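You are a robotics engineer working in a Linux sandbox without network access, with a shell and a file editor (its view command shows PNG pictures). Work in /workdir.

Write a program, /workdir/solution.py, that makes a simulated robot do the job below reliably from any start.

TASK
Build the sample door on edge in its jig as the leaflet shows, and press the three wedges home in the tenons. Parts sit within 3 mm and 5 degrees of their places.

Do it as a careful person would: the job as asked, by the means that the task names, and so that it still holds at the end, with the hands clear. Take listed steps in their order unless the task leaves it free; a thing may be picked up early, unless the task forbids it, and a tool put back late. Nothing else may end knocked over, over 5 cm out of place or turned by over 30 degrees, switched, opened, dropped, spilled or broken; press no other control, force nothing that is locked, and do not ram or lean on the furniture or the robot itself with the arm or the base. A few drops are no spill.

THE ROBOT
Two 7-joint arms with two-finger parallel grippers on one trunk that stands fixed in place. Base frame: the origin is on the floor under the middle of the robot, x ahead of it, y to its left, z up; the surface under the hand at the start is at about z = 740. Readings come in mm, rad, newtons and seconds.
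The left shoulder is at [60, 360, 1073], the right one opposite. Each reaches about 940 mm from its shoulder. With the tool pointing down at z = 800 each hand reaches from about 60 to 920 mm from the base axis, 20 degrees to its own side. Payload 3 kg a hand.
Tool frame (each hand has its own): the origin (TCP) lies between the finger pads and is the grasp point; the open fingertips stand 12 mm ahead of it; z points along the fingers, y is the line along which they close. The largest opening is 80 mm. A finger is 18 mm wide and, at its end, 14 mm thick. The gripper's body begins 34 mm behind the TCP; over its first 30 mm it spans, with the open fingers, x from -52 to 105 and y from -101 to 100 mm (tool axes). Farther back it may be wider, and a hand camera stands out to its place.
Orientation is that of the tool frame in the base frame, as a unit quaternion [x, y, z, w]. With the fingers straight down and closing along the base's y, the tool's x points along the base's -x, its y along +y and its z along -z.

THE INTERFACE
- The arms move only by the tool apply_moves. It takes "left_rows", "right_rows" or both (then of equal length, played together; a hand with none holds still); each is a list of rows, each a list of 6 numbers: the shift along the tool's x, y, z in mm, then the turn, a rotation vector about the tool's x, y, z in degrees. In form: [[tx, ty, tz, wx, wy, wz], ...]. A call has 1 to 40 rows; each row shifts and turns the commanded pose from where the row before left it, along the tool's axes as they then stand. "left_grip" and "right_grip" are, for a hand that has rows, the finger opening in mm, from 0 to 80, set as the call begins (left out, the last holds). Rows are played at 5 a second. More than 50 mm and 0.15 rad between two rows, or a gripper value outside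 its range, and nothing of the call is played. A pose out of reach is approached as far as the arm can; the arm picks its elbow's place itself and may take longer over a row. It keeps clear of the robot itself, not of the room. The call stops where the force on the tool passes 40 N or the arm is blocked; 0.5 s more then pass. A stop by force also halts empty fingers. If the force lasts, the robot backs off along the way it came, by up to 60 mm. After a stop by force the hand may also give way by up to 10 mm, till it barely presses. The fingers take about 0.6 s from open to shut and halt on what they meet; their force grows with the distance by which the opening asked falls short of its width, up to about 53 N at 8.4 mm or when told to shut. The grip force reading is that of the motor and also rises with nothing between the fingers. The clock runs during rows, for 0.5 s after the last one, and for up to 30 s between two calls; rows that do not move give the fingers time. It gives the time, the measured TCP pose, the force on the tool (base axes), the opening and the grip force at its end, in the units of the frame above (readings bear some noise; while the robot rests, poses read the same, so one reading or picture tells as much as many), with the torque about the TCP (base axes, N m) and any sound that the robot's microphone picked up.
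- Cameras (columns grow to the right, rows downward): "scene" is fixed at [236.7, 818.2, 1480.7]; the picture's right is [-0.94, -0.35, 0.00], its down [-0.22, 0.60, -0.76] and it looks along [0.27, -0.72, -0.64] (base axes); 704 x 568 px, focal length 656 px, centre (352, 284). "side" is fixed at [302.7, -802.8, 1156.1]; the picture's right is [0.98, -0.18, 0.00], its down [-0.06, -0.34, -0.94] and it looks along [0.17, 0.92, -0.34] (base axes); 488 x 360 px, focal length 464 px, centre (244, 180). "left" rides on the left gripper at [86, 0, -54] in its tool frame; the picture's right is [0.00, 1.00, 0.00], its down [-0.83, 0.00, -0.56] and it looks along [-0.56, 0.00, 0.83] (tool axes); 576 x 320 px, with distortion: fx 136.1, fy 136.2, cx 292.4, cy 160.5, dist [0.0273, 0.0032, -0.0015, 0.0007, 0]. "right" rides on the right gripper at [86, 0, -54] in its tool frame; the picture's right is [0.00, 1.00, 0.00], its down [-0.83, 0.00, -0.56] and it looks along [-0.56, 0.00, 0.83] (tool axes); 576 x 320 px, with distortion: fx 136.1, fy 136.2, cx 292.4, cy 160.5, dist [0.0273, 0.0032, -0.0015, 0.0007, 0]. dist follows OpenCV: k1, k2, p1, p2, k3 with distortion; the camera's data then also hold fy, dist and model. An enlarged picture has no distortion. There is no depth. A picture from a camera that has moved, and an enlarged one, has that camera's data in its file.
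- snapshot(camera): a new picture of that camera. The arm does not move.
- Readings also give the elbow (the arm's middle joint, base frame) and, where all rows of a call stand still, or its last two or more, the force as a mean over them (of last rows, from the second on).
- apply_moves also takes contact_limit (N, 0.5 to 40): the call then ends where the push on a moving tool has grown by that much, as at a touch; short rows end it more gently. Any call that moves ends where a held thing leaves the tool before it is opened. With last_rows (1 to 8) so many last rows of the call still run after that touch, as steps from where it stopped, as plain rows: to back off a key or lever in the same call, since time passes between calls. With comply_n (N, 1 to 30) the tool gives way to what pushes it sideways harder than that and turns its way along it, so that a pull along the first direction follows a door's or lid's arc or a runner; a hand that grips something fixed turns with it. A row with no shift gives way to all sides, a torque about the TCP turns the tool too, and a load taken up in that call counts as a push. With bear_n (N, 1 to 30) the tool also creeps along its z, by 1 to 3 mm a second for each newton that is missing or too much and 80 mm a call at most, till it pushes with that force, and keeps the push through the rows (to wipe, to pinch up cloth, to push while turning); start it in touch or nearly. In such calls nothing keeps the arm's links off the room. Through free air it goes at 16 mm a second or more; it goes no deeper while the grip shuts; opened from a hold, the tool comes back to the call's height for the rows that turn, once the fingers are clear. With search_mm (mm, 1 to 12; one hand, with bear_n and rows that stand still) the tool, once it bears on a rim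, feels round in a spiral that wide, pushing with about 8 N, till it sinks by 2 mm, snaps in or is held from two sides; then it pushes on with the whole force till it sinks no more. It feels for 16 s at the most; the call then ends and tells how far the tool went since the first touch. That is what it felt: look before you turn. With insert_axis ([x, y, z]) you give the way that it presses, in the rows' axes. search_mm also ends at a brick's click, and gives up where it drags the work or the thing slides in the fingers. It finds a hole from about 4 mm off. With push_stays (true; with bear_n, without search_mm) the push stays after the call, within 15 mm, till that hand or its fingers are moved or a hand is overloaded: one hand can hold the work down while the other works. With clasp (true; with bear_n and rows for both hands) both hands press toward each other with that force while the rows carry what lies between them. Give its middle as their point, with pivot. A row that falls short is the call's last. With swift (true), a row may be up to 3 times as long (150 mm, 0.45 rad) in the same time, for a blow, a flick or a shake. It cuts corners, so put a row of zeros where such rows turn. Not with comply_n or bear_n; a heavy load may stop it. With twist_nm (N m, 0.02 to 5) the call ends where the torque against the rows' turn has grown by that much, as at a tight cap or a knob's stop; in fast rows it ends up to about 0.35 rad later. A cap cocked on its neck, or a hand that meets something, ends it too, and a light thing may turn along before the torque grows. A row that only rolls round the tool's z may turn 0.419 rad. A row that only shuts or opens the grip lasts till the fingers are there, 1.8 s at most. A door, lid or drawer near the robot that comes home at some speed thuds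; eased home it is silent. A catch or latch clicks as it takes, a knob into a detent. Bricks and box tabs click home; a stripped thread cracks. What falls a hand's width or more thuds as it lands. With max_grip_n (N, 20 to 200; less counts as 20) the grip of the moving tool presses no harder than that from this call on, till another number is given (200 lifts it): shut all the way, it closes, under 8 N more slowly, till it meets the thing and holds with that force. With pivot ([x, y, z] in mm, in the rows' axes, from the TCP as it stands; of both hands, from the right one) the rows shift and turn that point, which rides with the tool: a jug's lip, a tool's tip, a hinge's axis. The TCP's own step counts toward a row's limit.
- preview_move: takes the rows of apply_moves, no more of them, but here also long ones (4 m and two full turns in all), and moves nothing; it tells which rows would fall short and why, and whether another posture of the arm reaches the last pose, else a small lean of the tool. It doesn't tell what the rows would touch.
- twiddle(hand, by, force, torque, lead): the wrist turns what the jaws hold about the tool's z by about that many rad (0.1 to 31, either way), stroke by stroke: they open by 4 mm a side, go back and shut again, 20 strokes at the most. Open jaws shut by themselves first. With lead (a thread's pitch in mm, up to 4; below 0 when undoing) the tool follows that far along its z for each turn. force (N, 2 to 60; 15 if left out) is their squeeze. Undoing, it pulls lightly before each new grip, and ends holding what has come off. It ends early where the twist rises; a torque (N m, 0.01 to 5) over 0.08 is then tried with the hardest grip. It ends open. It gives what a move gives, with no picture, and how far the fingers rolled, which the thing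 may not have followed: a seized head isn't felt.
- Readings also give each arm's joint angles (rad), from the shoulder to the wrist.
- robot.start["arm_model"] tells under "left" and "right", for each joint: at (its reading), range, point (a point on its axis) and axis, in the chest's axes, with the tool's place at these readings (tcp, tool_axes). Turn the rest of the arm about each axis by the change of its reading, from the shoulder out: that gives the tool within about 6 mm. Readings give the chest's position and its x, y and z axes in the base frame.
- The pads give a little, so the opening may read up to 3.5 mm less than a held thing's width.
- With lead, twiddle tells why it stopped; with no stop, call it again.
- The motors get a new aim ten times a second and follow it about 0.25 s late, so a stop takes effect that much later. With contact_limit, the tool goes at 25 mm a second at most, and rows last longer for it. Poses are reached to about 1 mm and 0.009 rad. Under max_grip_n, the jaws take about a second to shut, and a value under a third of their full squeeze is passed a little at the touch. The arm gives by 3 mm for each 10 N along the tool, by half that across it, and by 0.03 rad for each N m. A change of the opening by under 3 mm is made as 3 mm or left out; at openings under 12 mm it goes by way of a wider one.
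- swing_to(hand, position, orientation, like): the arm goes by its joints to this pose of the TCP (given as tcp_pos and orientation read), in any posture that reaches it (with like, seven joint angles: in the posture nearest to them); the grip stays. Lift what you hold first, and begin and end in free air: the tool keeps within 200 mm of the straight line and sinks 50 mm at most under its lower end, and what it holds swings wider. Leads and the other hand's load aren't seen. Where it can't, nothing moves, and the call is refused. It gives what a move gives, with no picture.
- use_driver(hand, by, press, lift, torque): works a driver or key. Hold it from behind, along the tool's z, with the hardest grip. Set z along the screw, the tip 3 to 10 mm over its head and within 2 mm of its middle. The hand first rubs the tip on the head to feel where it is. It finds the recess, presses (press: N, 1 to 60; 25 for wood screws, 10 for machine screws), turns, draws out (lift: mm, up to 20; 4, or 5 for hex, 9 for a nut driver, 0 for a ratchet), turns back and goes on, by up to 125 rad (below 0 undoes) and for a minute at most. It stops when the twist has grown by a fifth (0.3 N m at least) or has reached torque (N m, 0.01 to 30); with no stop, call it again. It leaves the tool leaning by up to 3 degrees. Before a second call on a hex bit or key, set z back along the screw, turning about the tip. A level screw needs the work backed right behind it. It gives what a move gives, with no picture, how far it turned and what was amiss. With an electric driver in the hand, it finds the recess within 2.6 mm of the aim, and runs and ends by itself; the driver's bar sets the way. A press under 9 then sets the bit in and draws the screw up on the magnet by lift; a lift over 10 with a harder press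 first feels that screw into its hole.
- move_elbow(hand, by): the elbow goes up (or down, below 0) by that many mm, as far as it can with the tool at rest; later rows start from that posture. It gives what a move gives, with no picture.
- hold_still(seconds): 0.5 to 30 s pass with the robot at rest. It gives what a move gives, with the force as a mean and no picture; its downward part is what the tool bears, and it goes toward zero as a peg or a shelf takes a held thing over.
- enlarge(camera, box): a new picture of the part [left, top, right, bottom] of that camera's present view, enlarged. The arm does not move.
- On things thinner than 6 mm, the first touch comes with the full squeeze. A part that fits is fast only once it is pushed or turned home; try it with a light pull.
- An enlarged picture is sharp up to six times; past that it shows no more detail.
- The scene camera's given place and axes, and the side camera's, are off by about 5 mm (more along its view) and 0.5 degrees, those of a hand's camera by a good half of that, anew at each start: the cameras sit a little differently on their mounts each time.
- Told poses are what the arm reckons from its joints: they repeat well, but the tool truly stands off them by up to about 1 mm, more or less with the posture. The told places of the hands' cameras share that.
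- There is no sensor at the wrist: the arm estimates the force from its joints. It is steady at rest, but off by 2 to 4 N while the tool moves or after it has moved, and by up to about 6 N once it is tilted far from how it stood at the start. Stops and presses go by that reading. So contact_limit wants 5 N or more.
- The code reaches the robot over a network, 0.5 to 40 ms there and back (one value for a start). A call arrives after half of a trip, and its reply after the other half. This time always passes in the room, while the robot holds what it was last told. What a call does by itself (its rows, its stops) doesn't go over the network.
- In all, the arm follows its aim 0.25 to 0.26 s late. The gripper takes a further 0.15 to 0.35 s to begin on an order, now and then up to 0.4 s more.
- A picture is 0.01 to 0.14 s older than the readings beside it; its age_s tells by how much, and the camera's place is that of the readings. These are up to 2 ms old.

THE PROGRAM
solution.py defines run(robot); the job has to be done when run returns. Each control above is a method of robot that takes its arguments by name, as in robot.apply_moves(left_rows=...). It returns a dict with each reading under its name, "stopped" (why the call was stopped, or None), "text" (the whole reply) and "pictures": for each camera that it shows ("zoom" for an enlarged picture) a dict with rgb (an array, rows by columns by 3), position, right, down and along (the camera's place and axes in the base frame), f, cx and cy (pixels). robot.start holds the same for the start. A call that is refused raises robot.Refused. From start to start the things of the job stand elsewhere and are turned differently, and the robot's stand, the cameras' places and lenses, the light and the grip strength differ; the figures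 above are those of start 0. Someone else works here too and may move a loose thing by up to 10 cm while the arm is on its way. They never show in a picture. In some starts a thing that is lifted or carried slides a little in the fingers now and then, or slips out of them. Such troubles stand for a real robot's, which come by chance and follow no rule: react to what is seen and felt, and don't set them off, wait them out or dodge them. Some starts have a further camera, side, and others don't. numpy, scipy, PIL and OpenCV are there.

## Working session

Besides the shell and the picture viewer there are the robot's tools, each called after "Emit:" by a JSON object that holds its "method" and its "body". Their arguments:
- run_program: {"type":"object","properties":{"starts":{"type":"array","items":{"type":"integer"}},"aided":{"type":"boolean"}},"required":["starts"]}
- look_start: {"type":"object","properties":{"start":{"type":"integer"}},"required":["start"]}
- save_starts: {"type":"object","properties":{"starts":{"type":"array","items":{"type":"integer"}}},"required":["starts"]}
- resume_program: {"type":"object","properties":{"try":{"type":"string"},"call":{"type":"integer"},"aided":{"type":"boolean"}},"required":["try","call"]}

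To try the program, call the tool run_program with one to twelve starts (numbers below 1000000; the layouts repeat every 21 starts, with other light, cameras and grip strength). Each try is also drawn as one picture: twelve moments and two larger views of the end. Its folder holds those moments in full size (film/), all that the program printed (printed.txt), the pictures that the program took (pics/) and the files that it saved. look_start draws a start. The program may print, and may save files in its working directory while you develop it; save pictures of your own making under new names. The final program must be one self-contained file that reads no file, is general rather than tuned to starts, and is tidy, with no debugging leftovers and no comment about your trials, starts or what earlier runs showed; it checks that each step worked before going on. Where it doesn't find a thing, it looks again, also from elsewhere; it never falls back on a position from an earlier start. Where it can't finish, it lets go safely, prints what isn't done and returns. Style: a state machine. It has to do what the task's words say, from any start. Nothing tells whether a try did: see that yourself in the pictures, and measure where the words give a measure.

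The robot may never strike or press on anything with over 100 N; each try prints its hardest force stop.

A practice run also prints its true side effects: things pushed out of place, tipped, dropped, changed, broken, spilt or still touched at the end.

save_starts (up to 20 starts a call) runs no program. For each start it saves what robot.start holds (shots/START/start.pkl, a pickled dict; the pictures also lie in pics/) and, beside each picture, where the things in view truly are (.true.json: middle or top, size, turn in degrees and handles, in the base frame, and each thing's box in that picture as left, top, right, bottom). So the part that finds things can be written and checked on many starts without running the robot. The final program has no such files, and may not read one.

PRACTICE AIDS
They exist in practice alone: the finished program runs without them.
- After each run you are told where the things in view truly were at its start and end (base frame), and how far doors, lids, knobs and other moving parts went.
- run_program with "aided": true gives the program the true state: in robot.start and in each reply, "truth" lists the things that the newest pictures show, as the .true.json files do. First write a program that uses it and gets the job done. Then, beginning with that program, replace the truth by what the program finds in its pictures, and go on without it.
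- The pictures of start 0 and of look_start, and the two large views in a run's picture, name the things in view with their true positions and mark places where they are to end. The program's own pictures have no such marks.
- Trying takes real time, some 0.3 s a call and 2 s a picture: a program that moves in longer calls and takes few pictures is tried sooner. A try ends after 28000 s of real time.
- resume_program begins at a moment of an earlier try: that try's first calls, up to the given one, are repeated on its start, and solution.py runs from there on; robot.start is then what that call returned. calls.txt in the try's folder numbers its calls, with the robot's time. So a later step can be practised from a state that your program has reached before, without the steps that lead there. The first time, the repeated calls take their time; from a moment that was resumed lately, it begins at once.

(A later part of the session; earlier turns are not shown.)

```bash
cd /workdir; cat -n src/90_job.py | sed 's/^ *//'
```

```text
1	
2	# ---------------------------------------------------------------- the job as a state machine
3	
4	class Job(Fitter):
5	    """Each state is a method that returns the name of the next state."""
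6	
7	    PATIENCE, STAMINA = 12, 70      # troubles and states allowed for one part
8	
9	    def __init__(self, robot):
10	        super().__init__(robot)
11	        self.state, self.calibrated = "start", False
12	        self.arm, self.task = self.arms[0], None    # the arm at work and its plan
13	        self.open = []                              # the seats it works for; none while it clears the way
14	        self.targets, self.stuck = [], []           # the parts to be taken next, and those that need more room
15	        self.passes = 0                             # detours since the held part was taken up
16	        self.searches = 0                           # since a part was last taken up
17	
18	    def run(self):
19	        reached, troubles, states = 0, 0, 0
20	        while self.state != "finish":
21	            note(f"== {self.state}", job=self)
22	            try:
23	                self.state = getattr(self, self.state)()
24	            except Exception as trouble:
25	                print(f"Trouble in state {self.state}: {trouble}")
26	                note(f"TROUBLE {trouble}", trouble=trouble)
27	                self.state, troubles = "recover", troubles + 1
28	            states += 1
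29	            if len(self.built()) > reached:
30	                reached, troubles, states = len(self.built()), 0, 0
31	            if troubles >= self.PATIENCE or states >= self.STAMINA:
32	                self.state = "finish"
33	        self.finish()
34	
35	    def start(self):
36	        views = self.first_look() + self.survey(STATIONS[0])
37	        self.calibrate(views)
38	        self.calibrated = True
39	        self.take_stock(views)
40	        return "choose"
41	
42	    def search(self):
43	        views = self.survey(STATIONS[0])
44	        leaflet, (pose, match) = self.thing("leaflet"), find_leaflet(views, self.bench)
45	        note(f"leaflet {match:.2f} moved {np.round(apart(pose, leaflet.pose), 1)}")
46	        if match > 0.65 and apart(pose, leaflet.pose)[0] > 12:
47	            leaflet.pose = pose
48	        place_exactly(views, leaflet, self.all_but(leaflet), (9.0, 4.0, 1.5), STANDING)
49	        self.searches += 1
50	        self.take_stock(views)
51	        return "choose"
52	
53	    def take_stock(self, views):
54	        """Find all parts anew.  If some are missing, or the last search did not help, look from more places."""
55	        if self.searches > 1 or not self.find_parts(views):
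56	            scatter = 25.0 * min(max(self.searches - 1, 0), 3)
57	            views = views + self.survey(STATIONS[1], scatter=scatter)
58	            self.find_parts(views + (self.look_round(self.latest.pose[:3, 3], scatter) if self.latest else []))
59	
60	    def find_parts(self, views):
61	        """Look for every part that is not in the door.  True if all are found."""
62	        earlier = self.loose()
63	        fit(views, self.things[:len(FIXTURES)], station_priors(views), self.things, (4.0, 1.2))
64	        self.things = [thing for thing in self.things if not thing.loose]
65	        for seat in self.seats:
66	            if seat.thing and self.inspect(views, seat)[0] is False:
67	                self.things.remove(seat.thing)
68	                seat.fill(None)
69	        missing = [seat.name for seat in self.seats if not seat.thing]
70	        for stand, slots, names in (("board rack", RACK_SLOTS, ("red board", "white board")),
71	                                    ("wedge stand", WEDGE_SLOTS, ("wedge",))):
72	            for thing in in_slots(views, [self.thing(stand).pose @ slot for slot in slots], names, self.things):
73	                if thing.name in missing:
74	                    missing.remove(thing.name)
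75	                    self.add_loose(thing, earlier)
76	        hulls = {}
77	        for kinds in (STILES, RAILS, ("red board",), ("white board",), ("wedge",)):
78	            colour, possible = SHAPES[kinds[0]].colour, [name for name in kinds if name in missing]
79	            while names := [name for name in kinds if name in missing]:
80	                if colour not in hulls:
81	                    hulls[colour] = Hull(views, colour, self.bench, self.things)
82	                thing, value = pick_out(hulls[colour], RAILS if kinds is RAILS else possible, self.things)
83	                note(f"found {thing and thing.name} {value:.2f} {thing and thing.pose[:3, 3]} {thing and thing.pose[2, :3]}")
84	                if value < 0.35:
85	                    break
86	                missing.remove(thing.name if thing.name in names else names[0])
87	                self.add_loose(thing, earlier)
88	                hulls[colour].explain([thing], [thing])
89	        note(f"missing {missing}")
90	        return not missing
91	
92	    def add_loose(self, thing, earlier):
93	        """Take a found part into the stock, with what is known of one that lay in the same place earlier."""
94	        thing.loose = True
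95	        thing.sure = thing.shape.colour != "wood" or thing.name in STILES and abs(thing.pose[2, 2]) > 0.9
96	        for other in earlier:
97	            if family(other.name) == family(thing.name) and apart(other.pose, thing.pose)[0] < 15:
98	                thing.attempts = other.attempts
99	                for pose in (thing.pose @ half_turn for half_turn in HALF_TURNS):
100	                    if other.sure and other.name in STILES and apart(other.pose, pose)[1] < 20:
101	                        thing.name, thing.shape, thing.pose, thing.sure = other.name, other.shape, pose, True
102	        for other in self.loose():
103	            if other.name == thing.name and thing.name in STILES and other.sure and thing.sure:
104	                other.sure = thing.sure = False
105	        self.things.append(thing)
106	
107	    def finished_door(self):
108	        return [as_box(block(-165, 165, -18, 18, 0, TENON_TOP + 10), self.jig)]
109	
110	    def in_the_way(self, thing):
111	        """True if the thing hinders the building, or the door would hinder taking it."""
112	        zone = np.array([as_box(block(-175, 175, -30, 30, 0, 300), self.jig),
113	                         as_box(block(-200, 200, -125, 125, 52, 300), self.jig)])
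114	        if box_gaps(thing.boxes(), zone).min() < 0:
115	            return True
116	        if self.built() or thing.shape.colour != "wood":
117	            return False
118	        everything = self.things
119	        self.things = [other for other in everything if not other.loose or other.shape.colour != "wood"]
120	        pick = self.plan_pick(thing, None, self.finished_door())
121	        self.things = everything
122	        return pick is None or pick.cost > 2.7
123	
124	    def through_leaflet(self, thing):
125	        """True if the thing stands through the leaflet's sheet, which it would carry off."""
126	        on_sheet = inverse(self.thing("leaflet").pose @ SHEET_LEAN) @ thing.pose
127	        front, back = sorted(moved(on_sheet, np.outer((-1, 1), thing.shape.high * thing.shape.length_axis)), key=first)
128	        if front[0] > -12 or back[0] < 12:
129	            return False
130	        _, across, up = front + (back - front) * front[0] / (front[0] - back[0])
131	        return abs(across) < SHEET_HALF - 15 and 25 < up < SHEET_RISE
132	
133	    def choose(self):
134	        for thing in filter(self.through_leaflet, self.loose()):
135	            print(f"The {family(thing.name)} is stuck through the leaflet.")
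136	            return "finish" if self.searches else "search"
137	        self.task = next((seat for seat in self.seats if seat.thing and not seat.settled), None)
138	        if self.task:
139	            return "check"
140	        step = next((step for step in self.steps if not all(seat.thing for seat in step)), None)
141	        if step is None:
142	            return "finish"
143	        seats = [seat for seat in step if not seat.thing]
144	        wanted = [thing for thing in self.loose() if any(seat.takes(thing) for seat in seats)]
145	        wanted = [thing for thing in wanted if thing.sure and thing.name in STILES] or wanted
146	        if not wanted:
147	            raise Lost(f"no {seats[0].name} is found")
148	        hindering = [thing for thing in self.loose() if thing not in wanted and self.in_the_way(thing)]
149	        self.targets, self.open, self.stuck = hindering or wanted, [] if hindering else seats, []
150	        note(f"step {seats[0].name} hindering {[(thing.name, thing.pose[:2, 3].round()) for thing in hindering]}")
151	        self.task = self.best_pick(self.bare(self.targets), EASY, None if hindering else self.onward_costs(seats))
152	        return "fetch" if self.task else "make_room"
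153	
154	    def loose(self):
155	        return [thing for thing in self.things if thing.loose]
156	
157	    def bare(self, things):
158	        return [thing for thing in things if not self.covered(thing, self.loose())]
159	
160	    def best_pick(self, things, limit, onward=None):
161	        picks = [pick for pick in (self.plan_pick(thing, onward) for thing in things) if pick and pick.cost <= limit]
162	        return min(picks, key=lambda pick: pick.cost + len(pick.thing.attempts), default=None)
163	
164	    def make_room(self):
165	        """No target is easy to take: clear away what lies on or beside one, slide it, or take it as it is."""
166	        self.stuck = list(self.targets)
167	        for thing in self.stuck:
168	            self.stuck += [other for other in self.loose() if other not in self.stuck and self.covered(thing, [other])]
169	        bare, boxes = self.bare(self.stuck), np.vstack([thing.boxes() for thing in self.stuck])
170	        gaps = {thing: box_gaps(thing.boxes(), boxes, 110).min() for thing in self.bare(self.loose())
171	                if thing not in self.stuck and thing.shape.colour == "wood"}
172	        beside = sorted((thing for thing in gaps if gaps[thing] < 100), key=gaps.get)
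173	        ways = (("fetch", [thing for thing in bare if thing not in self.targets], EASY),
174	                ("fetch", [thing for thing in beside if gaps[thing] < 20], EASY), ("slide", bare, EASY),
175	                ("fetch", beside, EASY), ("slide", bare, 2 * EASY), ("fetch", bare, np.inf),
176	                ("fetch", self.stuck, np.inf), ("slide", bare + beside, np.inf))
177	        for state, things, limit in ways:
178	            for thing in things:
179	                self.task = self.plan_drag(thing, limit) if state == "slide" else self.best_pick([thing], limit)
180	                if self.task:
181	                    self.open = self.open if thing in self.targets else []
182	                    return state
183	        raise Trouble(f"the {self.targets[0].name} cannot be grasped")
184	
185	    def onward_costs(self, seats):
186	        """A function that prices what follows a grasp: fitting the part at once, or passing it on first."""
187	        name = seats[0].name
188	        fitting = {arm: self.seat_grasps(arm, name, seats) for arm in self.arms}
189	
190	        def onward(arm, grasps):
191	            costs = np.full(len(grasps.holds), 6.0)
192	            theirs, their_costs = fitting[self.other(arm)]
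193	            for i in np.argsort(their_costs)[:4]:
194	                room = self.beside(theirs.holds[i], theirs.widths[i], grasps)
195	                costs = np.minimum(costs, np.where(room > 6, 2.0 + their_costs[i], np.inf))
196	            if family(name) == "rail":
197	                return costs
198	            return np.min([costs] + [self.seat_costs(arm, seat, grasps.holds, grasps.widths)[0] for seat in seats], axis=0)
199	
200	        return onward
201	
202	    def slide(self):
203	        self.drag(*self.task)
204	        return "choose"
205	
206	    def fetch(self):
207	        self.arm, self.passes = self.task.arm, 0
208	        note(f"fetch {self.task.thing.name} at {self.task.thing.pose[:3, 3]} {self.arm.name} cost {self.task.cost:.1f} grasp {self.task.grasp.poses[:3, 3]} z {(self.task.thing.pose @ self.task.grasp.poses)[:3, 2]} width {self.task.grasp.widths} opening {self.task.opening}")
209	        if not self.take_up(self.task):
210	            return "choose"
211	        self.searches = 0
212	        return "deliver" if self.open else "put_aside"
213	
214	    def put_aside(self):
215	        thing = self.arm.held
216	        if not self.set_down(self.arm, self.finished_door(), self.stuck):
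217	            raise Trouble(f"there is no place for the {thing.name}")
218	        return "choose" if self.passes == 0 and np.abs(thing.pose[2, :3]).max() > 0.995 else "search"
219	
220	    def deliver(self):
221	        """Fit the held part at once if the hold allows it, else pass it to the other hand."""
222	        arm, thing = self.arm, self.arm.held
223	        if not thing.sure:
224	            self.identify(arm)
225	        seats, hold = [seat for seat in self.open if seat.takes(thing)], inverse(arm.grip)
226	        if not seats or self.passes > 4:
227	            return "put_aside"
228	        costs = [self.seat_costs(arm, seat, hold[None], np.array([arm.opening]))[0][0] for seat in seats]
229	        theirs, their_costs = self.seat_grasps(self.other(arm), thing.name, seats)
230	        their_costs += np.where(self.beside(hold, arm.opening, theirs) > 5, 0, np.inf)
231	        ours, our_costs = self.seat_grasps(arm, thing.name, seats)
232	        options = [min(costs), 2 + their_costs.min(initial=np.inf), 4 + our_costs.min(initial=np.inf)]
233	        note(f"deliver {thing.name} {arm.name} options {np.round(options, 1)}")
234	        if not np.isfinite(options).any():
235	            return "put_aside"
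236	        if np.argmin(options) == 0:
237	            self.task = seats[np.argmin(costs)]
238	            return "fit_in"
239	        if np.argmin(options) == 2:
240	            best, theirs = ours[our_costs.argmin()], grasps_of(thing.name)
241	            room = np.minimum(self.beside(hold, arm.opening, theirs), self.beside(best.holds, best.widths, theirs))
242	            their_costs = np.where(room > 2, theirs.costs + (25 - room) / 10, np.inf)
243	            if not np.isfinite(their_costs).any():
244	                return "put_aside"
245	        self.passes += 1
246	        self.pass_on(arm, theirs, their_costs)
247	        self.arm = next(each for each in self.arms if each.held)
248	        return "deliver"
249	
250	    def fit_in(self):
251	        seat, thing = self.task, self.arm.held
252	        try:
253	            if self.insert(self.arm, seat):
254	                return "check"
255	        except Lost:
256	            if not self.arm.held and apart(thing.pose, seat.pose(self.jig))[0] < seat.depth + 30:
257	                self.enter(seat, thing)
258	            raise
259	        self.passes += 1
260	        return "deliver"
261	
262	    def check(self):
263	        """Look whether the newest part sits in its place, and the others still do."""
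264	        seat, there = self.task, None
265	        seat.checks += 1
266	        for arm in (self.arm, self.other(self.arm)):
267	            if there is None:
268	                views = self.view_door(arm, seat)
269	                there, pose = self.inspect(views, seat)
270	        gone = [other.name for other in self.seats if other.thing and other is not seat
271	                and self.inspect(views, other)[0] is False] + [seat.name] * (there is False)
272	        if gone and seat.checks < 3:
273	            raise Lost(f"the {gone[0]} does not sit in its place")
274	        rise = seat.rise(self.jig, pose)
275	        if (rise > 2.5 or seat.name == "wedge" and not seat.snapped) and seat.checks < 4:
276	            self.task = seat, pose
277	            return "press"
278	        seat.settled = True
279	        if rise > 4.5 and family(seat.name) != "board":
280	            seat.thing.pose, seat.thing.loose = pose, True
281	            seat.fill(None)
282	        elif len(self.built()) == 1:
283	            seat.thing.pose = pose
284	        return "choose"
285	
286	    def press(self):
287	        self.press_down(*self.task)
288	        return "choose"
289	
290	    def get_clear(self, arm):
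291	        if arm.gaps(arm.tool, self.obstacles(arm), None, arm.load())[0] < 15:
292	            self.lift(arm, 50)
293	
294	    def recover(self):
295	        """Carry on with a part that is still in a hand; else take stock again."""
296	        holder = next((arm for arm in self.arms if arm.held), None)
297	        self.passes += 2
298	        if holder and self.passes > 9:
299	            self.lower(holder, 300)
300	        for arm in sorted(self.arms, key=lambda arm: arm is holder):
301	            self.get_clear(arm)
302	        if not (holder and holder.held):
303	            return "search" if self.calibrated else "start"
304	        self.arm = holder
305	        if self.passes < 7:
306	            self.measure_grip(holder)
307	        return "deliver" if self.open and self.passes < 5 else "put_aside"
308	
309	    def empty_hand(self, arm):
310	        if arm.held and not self.set_down(arm):
311	            self.lower(arm, 300)
312	
313	    def finish(self):
314	        for action, arm in itertools.product((self.get_clear, self.empty_hand, self.park), self.arms):
315	            try:
316	                action(arm)
317	            except (Trouble, self.robot.Refused) as trouble:
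318	                print(f"Trouble at the end: {trouble}")
319	        undone = [seat.name for seat in self.seats if not seat.settled]
320	        print("Not done: " + ", ".join(undone) if undone else "The door is built and wedged.")
321	
322	
323	def run(robot):
324	    Job(robot).run()
```

```bash
cd /workdir; grep -n "box_gaps\|least_gaps" src/30_vision.py src/40_arm.py src/50_finding.py src/60_cell.py; grep -n "def levelled" -A22 src/50_finding.py; cat dev/ed.py; cat /tmp/t8.py
```

```text
src/40_arm.py:99:            costs[free] += np.where(least_gaps(self.link_boxes(joints)[:, 1:], obstacles) > 5, strain, np.inf)
src/40_arm.py:132:        return least_gaps(np.concatenate(sets, 1), obstacles)
src/40_arm.py:166:                                    least_gaps(self.link_boxes(joints)[:, 1:], obstacles)])
src/50_finding.py:286:        others = [thing for thing in known if box_gaps(thing.boxes(), moved_boxes(guess, shape.boxes)).min() < 60]
327:def levelled(pose, most=0.2):
328-    """The pose with its most upright axis set exactly upright, unless that leans by more than the most."""
329-    axis = pose[:3, np.abs(pose[2, :3]).argmax()]
330-    swing, lean = np.cross(axis * np.sign(axis[2]), Z), np.arccos(min(abs(axis[2]), 1))
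331-    return frame(rotation(swing / np.sinc(lean / np.pi)) @ pose[:3, :3], pose[:3, 3]) if lean < most else pose
332-
333-
334-def laid_flat(thing):
335-    """The pose that a thing takes once nothing props it up."""
336-    flat = levelled(thing.pose, np.inf)
337-    now, then = (moved(pose, thing.shape.corners)[:, 2].min() for pose in (thing.pose, flat))
338-    return raised(flat, now - then)
339-
340-
341-def groove_darkness(views, rail, side, others):
342-    """How much darker than its lips the middle of one narrow side of a rail looks, as a log ratio."""
343-    seen = Thing("lock rail", SHAPES["lock rail"], rail.pose)
344-    value = quality(place_exactly(views, seen, others, (6.0, 3.0, 1.2), np.array([3, 3, 3, 0.02, 0.02, 0.02])))
345-    ratios = []
346-    for view, z in itertools.product(views, range(-62, 45, 3)):
347-        points = moved(seen.pose, [(18 * side, y, z) for y in (-8, 8, -3.3, 0, 3.3)])
348-        pixels, depth = view.project(points)
349-        if view.holds(pixels, depth, 2).all() and view.unhidden(points, others).all():
def sub(path, old, new, count=1):
    s=open(path).read()
    assert s.count(old)>=1, (path, old[:60])
    assert count!=1 or s.count(old)==1, ('many',path,old[:60])
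    open(path,'w').write(s.replace(old,new))
def span(path, start, end, new):
    """replace from start up to (not including) end"""
    s=open(path).read()
    assert s.count(start)==1,(path,start,s.count(start))
    a=s.index(start); b=s.index(end,a+len(start)) if end else len(s)
    open(path,'w').write(s[:a]+new+s[b:])
G,M,V,A,F,R,C,H,D,J=['/workdir/src/'+n+'.py' for n in '10_geometry 20_models 30_vision 40_arm 50_finding 55_grasps 60_cell 70_hands 80_door 90_job'.split()]
import sys,pickle,time
sys.path.insert(0,'/workdir')
import numpy as np, core, glob
from core import *
np.set_printoptions(precision=1,suppress=True,linewidth=200)
core.note=lambda t,**k:print('     ',t)
for f in sys.argv[1:]:
    j=pickle.load(open(f,'rb'))
    for t in j.things: t.shape=SHAPES[t.name]
    t0=time.time()
    try:
        s=j.choose()
        if s=='make_room': s=j.make_room()
    except Trouble as e: s=str(e)
    print(f,s,[(t.name,moved(inverse(j.bench),t.pose[:3,3])) for t in j.targets],f'{time.time()-t0:.0f}s')
```

```bash
cd /workdir; cat -n src/50_finding.py | sed 's/^ *//'
```

```text
1	
2	# ---------------------------------------------------------------- finding things
3	
4	def plane_pixels(view, origin, step):
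5	    """The homography from a level grid, columns along x and rows along y, to the picture."""
6	    back = inverse(view.pose)
7	    local = np.column_stack([back[:3, 0] * step, back[:3, 1] * step, moved(back, origin)])
8	    return np.array([[view.f, 0, view.centre[0]], [0, view.f, view.centre[1]], [0, 0, 1]]) @ local
9	
10	
11	def on_plane(view, image, origin, step, size, free):
12	    """A one-channel image as it falls on a level grid; 0 outside the picture and beyond its free depths."""
13	    warp = plane_pixels(view, origin, step)
14	    depth = np.add.outer(np.arange(size[1], dtype=np.float32) * np.float32(warp[2, 1]) + np.float32(warp[2, 2]),
15	                         np.arange(size[0], dtype=np.float32) * np.float32(warp[2, 0]))
16	    image, free = (cv2.warpPerspective(each, warp, size, flags=cv2.INTER_NEAREST | cv2.WARP_INVERSE_MAP)
17	                   for each in (image, free))
18	    return image * ((depth > 25) & (depth < free))
19	
20	
21	def depths(view, boxes, coarse=4):
22	    """For each pixel, the depth at which the boxes begin."""
23	    size = view.size // coarse
24	    pixels = (np.stack(np.meshgrid(*map(np.arange, size)), -1).reshape(-1, 2) + 0.5) * coarse - 0.5
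25	    rays = view.rays(pixels)
26	    depth = np.minimum(rays_into_boxes(view.pose[:3, 3], rays, boxes), 1e4) * (rays @ view.pose[:3, 2])
27	    depth = cv2.erode(depth.reshape(size[::-1]).astype(np.float32), np.ones((3, 3)))
28	    return cv2.resize(depth, tuple(view.size), interpolation=cv2.INTER_NEAREST)
29	
30	
31	def colour_share(views, colour, origin, step, size):
32	    """For each cell of a level grid, the share of the views that show the colour."""
33	    has, seen = np.zeros((2, size[1], size[0]), np.float32)
34	    for view in views:
35	        state = on_plane(view, view.mask(colour) + 1, origin, step, size, depths(view, view.blockers))
36	        has += state == 3
37	        seen += state > 0
38	    return has / np.maximum(seen, 1)
39	
40	
41	def find_bench(views):
42	    """The bench's frame, from the pattern of grey fixtures on its green top, and how well it matches."""
43	    origin, step, size, half = np.array([-300.0, -1200.0, BENCH_HEIGHT + 18]), 5.0, (360, 480), 115
44	    grey = colour_share(views, "grey", origin, step, size) - colour_share(views, "green", origin, step, size)
45	    best = (-np.inf, None)
46	    for yaw in np.arange(-40, 41, 2):
47	        pattern = np.zeros((2 * half + 1,) * 2, np.float32)
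48	        patches = [(block(-200, 120, -430, 460, 0, 0), -1)] + [
49	            (moved(pose, SHAPES[name].corners), 2) for name, pose in FIXTURES.items()]
50	        for corners, value in patches:
51	            cells = np.rint(moved(turn(Z, yaw), corners)[:, :2] / step + half).astype(np.int32)
52	            cv2.fillConvexPoly(pattern, cv2.convexHull(cells), value)
53	        match = cv2.filter2D(grey, -1, pattern / np.abs(pattern).sum(), borderType=cv2.BORDER_CONSTANT)
54	        _, score, _, (i, j) = cv2.minMaxLoc(match)
55	        if score > best[0]:
56	            best = score, shift(origin[0] + i * step, origin[1] + j * step, BENCH_HEIGHT) @ turn(Z, yaw)
57	    return best[1], best[0]
58	
59	
60	def posed_points(poses, points):
61	    return points.astype(np.float32) @ poses[:, :3, :3].transpose(0, 2, 1) + poses[:, None, :3, 3]
62	
63	
64	def climb(score, poses, spread, keep, rounds=24):
65	    """Improve poses by random twists of a shrinking spread, dropping the worst.  Returns the best first."""
66	    chance, poses = np.random.default_rng(0), np.array(poses, np.float32)
67	    values = score(poses)
68	    for count, scale in zip(np.geomspace(min(len(poses), 12 * keep), keep, rounds), np.geomspace(1, 0.12, rounds)):
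69	        order = np.argsort(-values)[:int(count)]
70	        poses, values = poses[order], values[order]
71	        twists = chance.normal(0, scale * spread, (len(poses) * 8, 6)) * (chance.random((len(poses) * 8, 6)) < 0.5)
72	        steps = np.tile(np.eye(4, dtype=np.float32), (len(twists), 1, 1))
73	        steps[:, :3, :3], steps[:, :3, 3] = Rotation.from_rotvec(twists[:, 3:]).as_matrix(), twists[:, :3]
74	        trials = poses[:, None] @ steps.reshape(-1, 8, 4, 4)
75	        tried = score(trials.reshape(-1, 4, 4)).reshape(-1, 8)
76	        better = tried.max(1) > values
77	        poses[better], values[better] = trials[better, tried.argmax(1)[better]], tried.max(1)[better]
78	    order = np.argsort(-values)
79	    return poses[order].astype(float), values[order]
80	
81	
82	def find_leaflet(views, bench):
83	    """The leaflet's pose, from its white sheet against the green top, and how well it matches."""
84	    across = np.linspace(-200, 200, 11)
85	    groups = [([(0.57 * z, y, z) for y in across for z in (5, 14)], "white"),
86	              ([(0.57 * z, y, z) for y in across for z in (40, 80, 140)], "white"),
87	              ([(x, y, 0) for y in across for x in (-5, -20)], "green")]
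88	    for side, (y, colour) in itertools.product((-1, 1), ((203, "white"), (217, "green"))):
89	        groups.append(([(0.57 * z, side * y, z) for z in (0, 8, 16, 25, 40, 60)], colour))
90	
91	    def score(poses):
92	        total = 0
93	        for points, colour in groups:
94	            points = posed_points(poses, np.array(points))
95	            votes = {"white": 0.5, "green": 0.5}
96	            for view in views:
97	                pixels, depth = view.project(points)
98	                for name in votes:
99	                    votes[name] += (view.holds(pixels, depth) & (view.coloured(name, pixels) == 1)).sum(1)
100	            total += np.log(0.1 + votes[colour] / sum(votes.values())) / len(groups)
101	        return np.exp(total) - 0.1
102	
103	    seeds = [bench @ shift(x, y) @ turn(Z, yaw) for x, y, yaw
104	             in itertools.product(range(60, 260, 15), range(-200, 201, 20), range(-18, 19, 6))]
105	    poses, values = climb(score, seeds, np.array([8, 15, 0, 0, 0, 0.05]), 4, 12)
106	    return poses[0], values[0]
107	
108	
109	class Hull:
110	    """The room over the bench that looks like one colour from all sides and that no known thing explains."""
111	
112	    def __init__(self, views, colour, bench, known):
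113	        area = moved(bench, WORK_AREA)
114	        furniture = np.vstack([moved_boxes(bench, SURROUNDINGS)] + [each.boxes() for each in known if each.name == "leaflet"])
115	        self.views, self.low = views, area.min(0)
116	        self.step, height = (2.0, 70.0) if colour == SHAPES["wedge"].colour else (3.5, 180.0)
117	        size = np.ceil(np.r_[(area.max(0) - self.low)[:2], height] / self.step).astype(int)
118	        self.low[2] += self.step / 2
119	        self.against, has = np.zeros((2, *size[::-1]), np.uint8)
120	        boxes = [thing.boxes() for thing in known]
121	        for view in views:
122	            free, state = depths(view, np.vstack([view.blockers, *boxes])), view.mask(colour) + 1
123	            for k in range(size[2]):
124	                plane = self.low + k * self.step * Z, self.step, tuple(size[:2])
125	                seen = on_plane(view, state, *plane, free)
126	                has[k] += seen == 3
127	                self.against[k] += seen == 1
128	        self.cells = np.nonzero((has >= 2) & (self.against <= (has >= 4)))
129	        self.points = self.low + np.column_stack(self.cells[::-1]) * self.step
130	        self.votes = np.zeros((len(views), len(self.points)), bool)
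131	        for view, votes in zip(views, self.votes):
132	            pixels, depth = view.project(self.points)
133	            votes[:] = view.holds(pixels, depth) & (view.coloured(colour, pixels) == 1)
134	            if colour != "wood":    # small parts count against the bench's top alone, as the room has their colours
135	                sight = view.pose[:3, 3], unit(self.points[votes] - view.pose[:3, 3])
136	                votes[votes] = rays_into_boxes(*sight, furniture[:1]) < rays_into_boxes(*sight, furniture[1:])
137	        self.solid = np.zeros(self.against.shape, bool)
138	        self.fresh, self.field, self.heights = None, None, None
139	        self.explain([thing for thing in known if thing.shape.colour == colour], known)
140	
141	    def explain(self, things, solids):
142	        """Give the pixels that show these things no more say, and keep the search out of the solids."""
143	        for view, votes in zip(self.views, self.votes):
144	            if things and votes.any():
145	                boxes, eye = grown(np.vstack([thing.boxes() for thing in things]), 1.5), view.pose[:3, 3]
146	                votes[votes] = np.isinf(rays_into_boxes(eye, unit(self.points[votes] - eye), boxes))
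147	        for box in (box for thing in solids for box in thing.boxes()):
148	            axes = box[6:].reshape(3, 3)
149	            reach = np.abs(axes) @ box[3:6]
150	            low, high = (np.clip((box[:3] + side * reach - self.low) / self.step + 0.5, 0, self.solid.shape[::-1])
151	                         .astype(int) for side in (-1, 1))
152	            window = tuple(slice(a, b) for a, b in zip(low[::-1], high[::-1]))
153	            places = self.low + np.moveaxis(np.mgrid[window][::-1], 0, -1) * self.step
154	            self.solid[window] |= (np.abs((places - box[:3]) @ axes) < box[3:6] - 1).all(-1)
155	        self.fresh = np.minimum(self.votes.sum(0), 4) / 4 * ~self.solid[self.cells]
156	        field = np.zeros(self.solid.shape, np.float32)
157	        field[self.cells] = self.fresh
158	        field -= np.where(self.solid, 1, 0.4 * np.minimum(self.against, 2))
159	        self.field = np.pad(ndimage.gaussian_filter(field, 0.6), 1, constant_values=-0.8)
160	        levels = np.arange(len(field), dtype=np.uint8)[:, None, None]
161	        self.heights = np.pad(levels - np.maximum.accumulate(levels * self.solid), 1, mode="edge")
162	
163	    def at(self, grid, points):
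164	        cells = (points - self.low.astype(np.float32)) / self.step + 1.5
165	        i, j, k = np.moveaxis(np.clip(cells.astype(int), 0, np.array(grid.shape[::-1]) - 1), -1, 0)
166	        return grid[k, j, i]
167	
168	    def afloat(self, shape, points):
169	        """From 0 to 1 for sets of points: how clearly nothing bears them.  Wood may lie on wood not yet found."""
170	        height = self.at(self.heights, points).min(-1) * self.step
171	        return np.clip((height - (70 if shape.colour == "wood" else 7)) / 20, 0, 1)
172	
173	    def filling(self, shape, poses):
174	        points = posed_points(poses, shape.core)
175	        return self.at(self.field, points).mean(1) - self.afloat(shape, points)
176	
177	    def pairs(self, shape):
178	        """Pairs of cells that may lie toward the two ends of the shape; each blob of the hull gets its share."""
179	        chance, length = np.random.default_rng(0), (shape.high - shape.low).max()
180	        weights, volume = self.fresh ** 2, np.zeros(self.solid.shape, bool)
181	        volume[self.cells] = weights > 0
182	        blobs = ndimage.label(ndimage.maximum_filter(volume, 1 + int(length / 40)), np.ones((3, 3, 3)))[0][self.cells]
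183	        borne = weights * (1 - self.afloat(shape, self.points[:, None]))
184	        sizes, pairs = np.bincount(blobs, borne, minlength=1), [np.zeros((0, 2, 3))]
185	        for blob in np.argsort(-sizes)[:min(15, (sizes > 2).sum())]:
186	            a, b = (chance.choice(self.points[blobs == blob], 100000, p=each[blobs == blob] / each[blobs == blob].sum())
187	                    for each in (borne, weights))
188	            span = np.linalg.norm(b - a, axis=1)
189	            good = (span > 0.4 * length) & (span < length) & (np.abs(b - a)[:, 2] < 0.9 * span)
190	            pairs.append(np.stack([a, b], 1)[good][:int(min(4 * sizes[blob] + 150, 6000, 30 * length))])
191	        return np.concatenate(pairs).transpose(1, 0, 2)
192	
193	    def guesses(self, shape, count):
194	        """Up to so many different poses in which the shape fills the hull well."""
195	        chance, size = np.random.default_rng(0), shape.high - shape.low
196	        a, b = self.pairs(shape)
197	        if not len(a):
198	            return []
199	        along = unit(b - a)
200	        side = unit(np.cross(Z, along))
201	        side = np.where(chance.random((len(a), 1)) < 0.5, side, np.cross(along, side))
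202	        seeds = np.tile(np.eye(4), (len(a), 1, 1))
203	        seeds[:, :3, :3] = np.roll(np.stack([along, side, np.cross(along, side)], -1), size.argmax(), -1)
204	        seeds[:, :3, 3] = (a + b) / 2
205	        spread = np.r_[size / 25 + 2, np.where(size == size.max(), 0.3, 14 / size.max())]
206	        shell = shape.lattice(7.0)
207	        shell = shell[shape.outside(shell) > 6]
208	
209	        def score(trials):
210	            spill = np.maximum(self.at(self.field, posed_points(trials, shell)), 0).mean(1)
211	            return self.filling(shape, trials) - 0.7 * spill
212	
213	        poses, values = climb(score, seeds, spread, 40)
214	        found = []
215	        for pose, value in zip(poses, values):
216	            if value > max(0.05, 0.5 * values[0]) and all(apart(pose, other)[0] > 15 for other in found):
217	                found.append(pose)
218	        return found[:count]
219	
220	
221	def showing(views, thing):
222	    """The views that hold a good part of the thing."""
223	    points = moved(thing.pose, thing.shape.points[::4])
224	    return [view for view in views if view.holds(*view.project(points)).mean() > 0.15]
225	
226	
227	def place_exactly(views, thing, others, reaches=(5.0, 1.5), spread=FREE):
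228	    """Fit one thing.  Returns the support of each of its visible edge points."""
229	    return supports(fit(showing(views, thing), [thing], {thing: (thing.pose, spread)}, others, reaches)[0], thing)
230	
231	
232	def coloured_share(views, thing, others):
233	    """How much of the thing's visible surface has its colour, and from how many points that is told."""
234	    points, votes = moved(thing.pose, thing.shape.core), []
235	    for view in views:
236	        pixels, depth = view.project(points)
237	        inside, eye = view.holds(pixels, depth, 2), view.pose[:3, 3]
238	        if inside.any():
239	            rays = unit(points[inside] - eye)
240	            way = thing.cast(eye, rays)
241	            hit = np.isfinite(way)
242	            if hit.any():
243	                clear = view.unhidden(eye + rays[hit] * way[hit, None], others)
244	                votes += list(view.coloured(thing.shape.colour, pixels[inside][hit][clear]))
245	    return np.mean(votes) if votes else 0.0, len(votes)
246	
247	
248	def quality(support, doubt=15):
249	    """The mean support, less where there are few points to tell by."""
250	    return support.sum() / (len(support) + doubt)
251	
252	
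253	def look_for(views, thing, poses, others, spread=NEARLY):
254	    """Fit the thing's outline from each of the poses on.
255	
256	    Returns how well edges and colour bear out the best fit, and its pose.
257	    """
258	    def attempt(pose):
259	        seen = Thing(thing.name, thing.shape.outline, pose)
260	        value = quality(place_exactly(views, seen, others, (6.0, 3.0, 1.2), spread), 6)
261	        if thing.shape.colour:
262	            value *= coloured_share(views, Thing(thing.name, thing.shape, seen.pose), others)[0]
263	        return value - apart(seen.pose, poses[0])[0] / 350, seen.pose
264	
265	    return max(map(attempt, poses), key=first)
266	
267	
268	def evidence(support):
269	    """Edges that are there speak for a guess, missing ones against it."""
270	    return (support - 0.35).sum()
271	
272	
273	def variants(names, pose):
274	    """The things of these kinds, each way round, whose bodies have the same outline in that pose."""
275	    middle = shift(*SHAPES[names[0]].boxes[0, :3])
276	    return [Thing(name, SHAPES[name], pose @ middle @ flip @ inverse(middle))
277	            for name in names for flip in SHAPES[name].flips]
278	
279	
280	def pick_out(hull, names, known):
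281	    """The best thing of one of these like-sized kinds in the hull, and how well it is borne out."""
282	    shape = SHAPES[names[0]]
283	    long = (shape.high - shape.low).argmax()
284	    best = (None, 0.0)
285	    for guess in hull.guesses(shape, 5):
286	        others = [thing for thing in known if box_gaps(thing.boxes(), moved_boxes(guess, shape.boxes)).min() < 60]
287	        level = np.degrees(np.arctan2(guess[2, long - 1], guess[2, long - 2]))
288	        trials = [Thing(names[0], shape, guess @ turn(np.eye(3)[long], level + roll)) for roll in range(0, 180, 30)]
289	        rough = max(trials, key=lambda thing: quality(place_exactly(hull.views, thing, others, (7.0, 4.0, 2.0))))
290	        fits = [(thing, place_exactly(hull.views, thing, others, (3.0, 1.5))) for thing in variants(names, rough.pose)]
291	        thing, support = max(fits, key=lambda pair: evidence(pair[1]) * (1 + 0.08 * pair[0].pose[2, 2]))
292	        value = quality(support) * np.clip(0.6 + hull.filling(shape, thing.pose[None])[0], 0, 1)
293	        note(f"  guess {guess[:3, 3]} -> {thing.pose[:3, 3]} q {quality(support):.2f} value {value:.2f}", quiet=True)
294	        if value > best[1]:
295	            best = thing, value
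296	        if value > 0.66:
297	            break
298	    return best
299	
300	
301	def in_fingers(views, thing, tool, others):
302	    """The pose of a held thing that may have slid, and how well it is borne out.
303	
304	    Its contour, and the few edges that run across the picture, tell most about a slide and count once more.
305	    """
306	    grip = inverse(tool) @ thing.pose
307	
308	    def attempt(x, z, angle, spread):
309	        seen = Thing(thing.name, thing.shape.outline, tool @ shift(x, 0, z) @ turn(Y, angle) @ grip)
310	        spread = np.abs(np.kron(np.eye(2), grip[:3, :3].T)) @ spread
311	        tracks = fit(views, [seen], {seen: (seen.pose, spread)}, others, (4.0, 2.0, 1.0))[0]
312	        contour, across = np.hstack([(track.solid(-3) != track.solid(3), np.abs(track.normal[:, 1]) > 0.7)
313	                                     for track in tracks] + [np.zeros((2, 0), bool)])
314	        support = supports(tracks, seen)
315	        value = 0.4 * quality(support, 3) + 0.35 * quality(support[contour], 3) + 0.25 * quality(support[across], 3)
316	        return value - sum(apart(tool, seen.pose @ inverse(grip))) / 350, seen.pose
317	
318	    best = attempt(0, 0, 0, FIRM)
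319	    for enough, step, turns in ((1.0, 5, range(-10, 11, 5)), (0.5, 9, range(-32, 33, 8))):
320	        if best[0] < enough:
321	            slides = itertools.product(range(-2 * step, 3 * step, step), range(-step, 3 * step, step), turns)
322	            value, pose = max((attempt(*slide, SLID) for slide in slides), key=first)
323	            best = max(best, (value - 0.015, pose), key=first)
324	    return best
325	
326	
327	def levelled(pose, most=0.2):
328	    """The pose with its most upright axis set exactly upright, unless that leans by more than the most."""
329	    axis = pose[:3, np.abs(pose[2, :3]).argmax()]
330	    swing, lean = np.cross(axis * np.sign(axis[2]), Z), np.arccos(min(abs(axis[2]), 1))
331	    return frame(rotation(swing / np.sinc(lean / np.pi)) @ pose[:3, :3], pose[:3, 3]) if lean < most else pose
332	
333	
334	def laid_flat(thing):
335	    """The pose that a thing takes once nothing props it up."""
336	    flat = levelled(thing.pose, np.inf)
337	    now, then = (moved(pose, thing.shape.corners)[:, 2].min() for pose in (thing.pose, flat))
338	    return raised(flat, now - then)
339	
340	
341	def groove_darkness(views, rail, side, others):
342	    """How much darker than its lips the middle of one narrow side of a rail looks, as a log ratio."""
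343	    seen = Thing("lock rail", SHAPES["lock rail"], rail.pose)
344	    value = quality(place_exactly(views, seen, others, (6.0, 3.0, 1.2), np.array([3, 3, 3, 0.02, 0.02, 0.02])))
345	    ratios = []
346	    for view, z in itertools.product(views, range(-62, 45, 3)):
347	        points = moved(seen.pose, [(18 * side, y, z) for y in (-8, 8, -3.3, 0, 3.3)])
348	        pixels, depth = view.project(points)
349	        if view.holds(pixels, depth, 2).all() and view.unhidden(points, others).all():
350	            light = np.log([cv2.getRectSubPix(view.rgb, (3, 3), tuple(pixel)).mean() + 3 for pixel in pixels])
351	            ratios.append(light[:2].min() - np.sort(light[2:])[:2].mean())
352	    note(f"groove side {side} q {value:.2f} n {len(ratios)} dark {np.percentile(ratios, (20, 50, 80)) if ratios else 0}", views=views, things=[seen])
353	    if value < 0.3 or len(ratios) < 6:
354	        raise Trouble("the rail's side cannot be made out")
355	    return np.median(ratios)
356	
357	
358	def stile_evidence(views, stile, others):
359	    """How much speaks for each of the stile's variants."""
360	    return np.array([max(evidence(place_exactly(views, Thing(each.name, each.shape.outline, each.pose @ shift(slide)),
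361	                                                others, (5.0, 2.5, 1.2), NEARLY)) for slide in (0, -8, 8))
362	                     for each in variants(STILES, stile.pose)])
363	
364	
365	def in_slots(views, poses, names, known):
366	    """The things of these kinds that stand in the slots of a rack."""
367	    trials, found = [Thing(names[0], SHAPES[names[0]], pose) for pose in poses], []
368	    top = trials[0].shape.core
369	    for trial in trials:
370	        points, votes = moved(trial.pose, top[top[:, 2] > 0]), {name: [] for name in names}
371	        for view in views:
372	            pixels, depth = view.project(points)
373	            seen = view.holds(pixels, depth)
374	            if seen.any():
375	                seen &= view.unhidden(points, [other for other in trials + known if other is not trial])
376	                for name in names:
377	                    votes[name] += list(view.coloured(SHAPES[name].colour, pixels[seen]))
378	        share, name = max((sum(votes[name]) / (len(votes[name]) + 2), name) for name in names)
379	        note(f"slot {name} {share:.2f}")
380	        if share > 0.45:
381	            found.append(Thing(name, SHAPES[name], trial.pose))
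382	    spread = np.array([0.7, 0.7, 0.5, 0.02, 0.01, 0.01])
383	    values = [quality(place_exactly(views, thing, found + known, (3.0, 1.2), spread)) for thing in found]
384	    note(f"slot fits {np.round(values, 2)}")
385	    return [thing for thing, value in zip(found, values) if value > 0.2]
```

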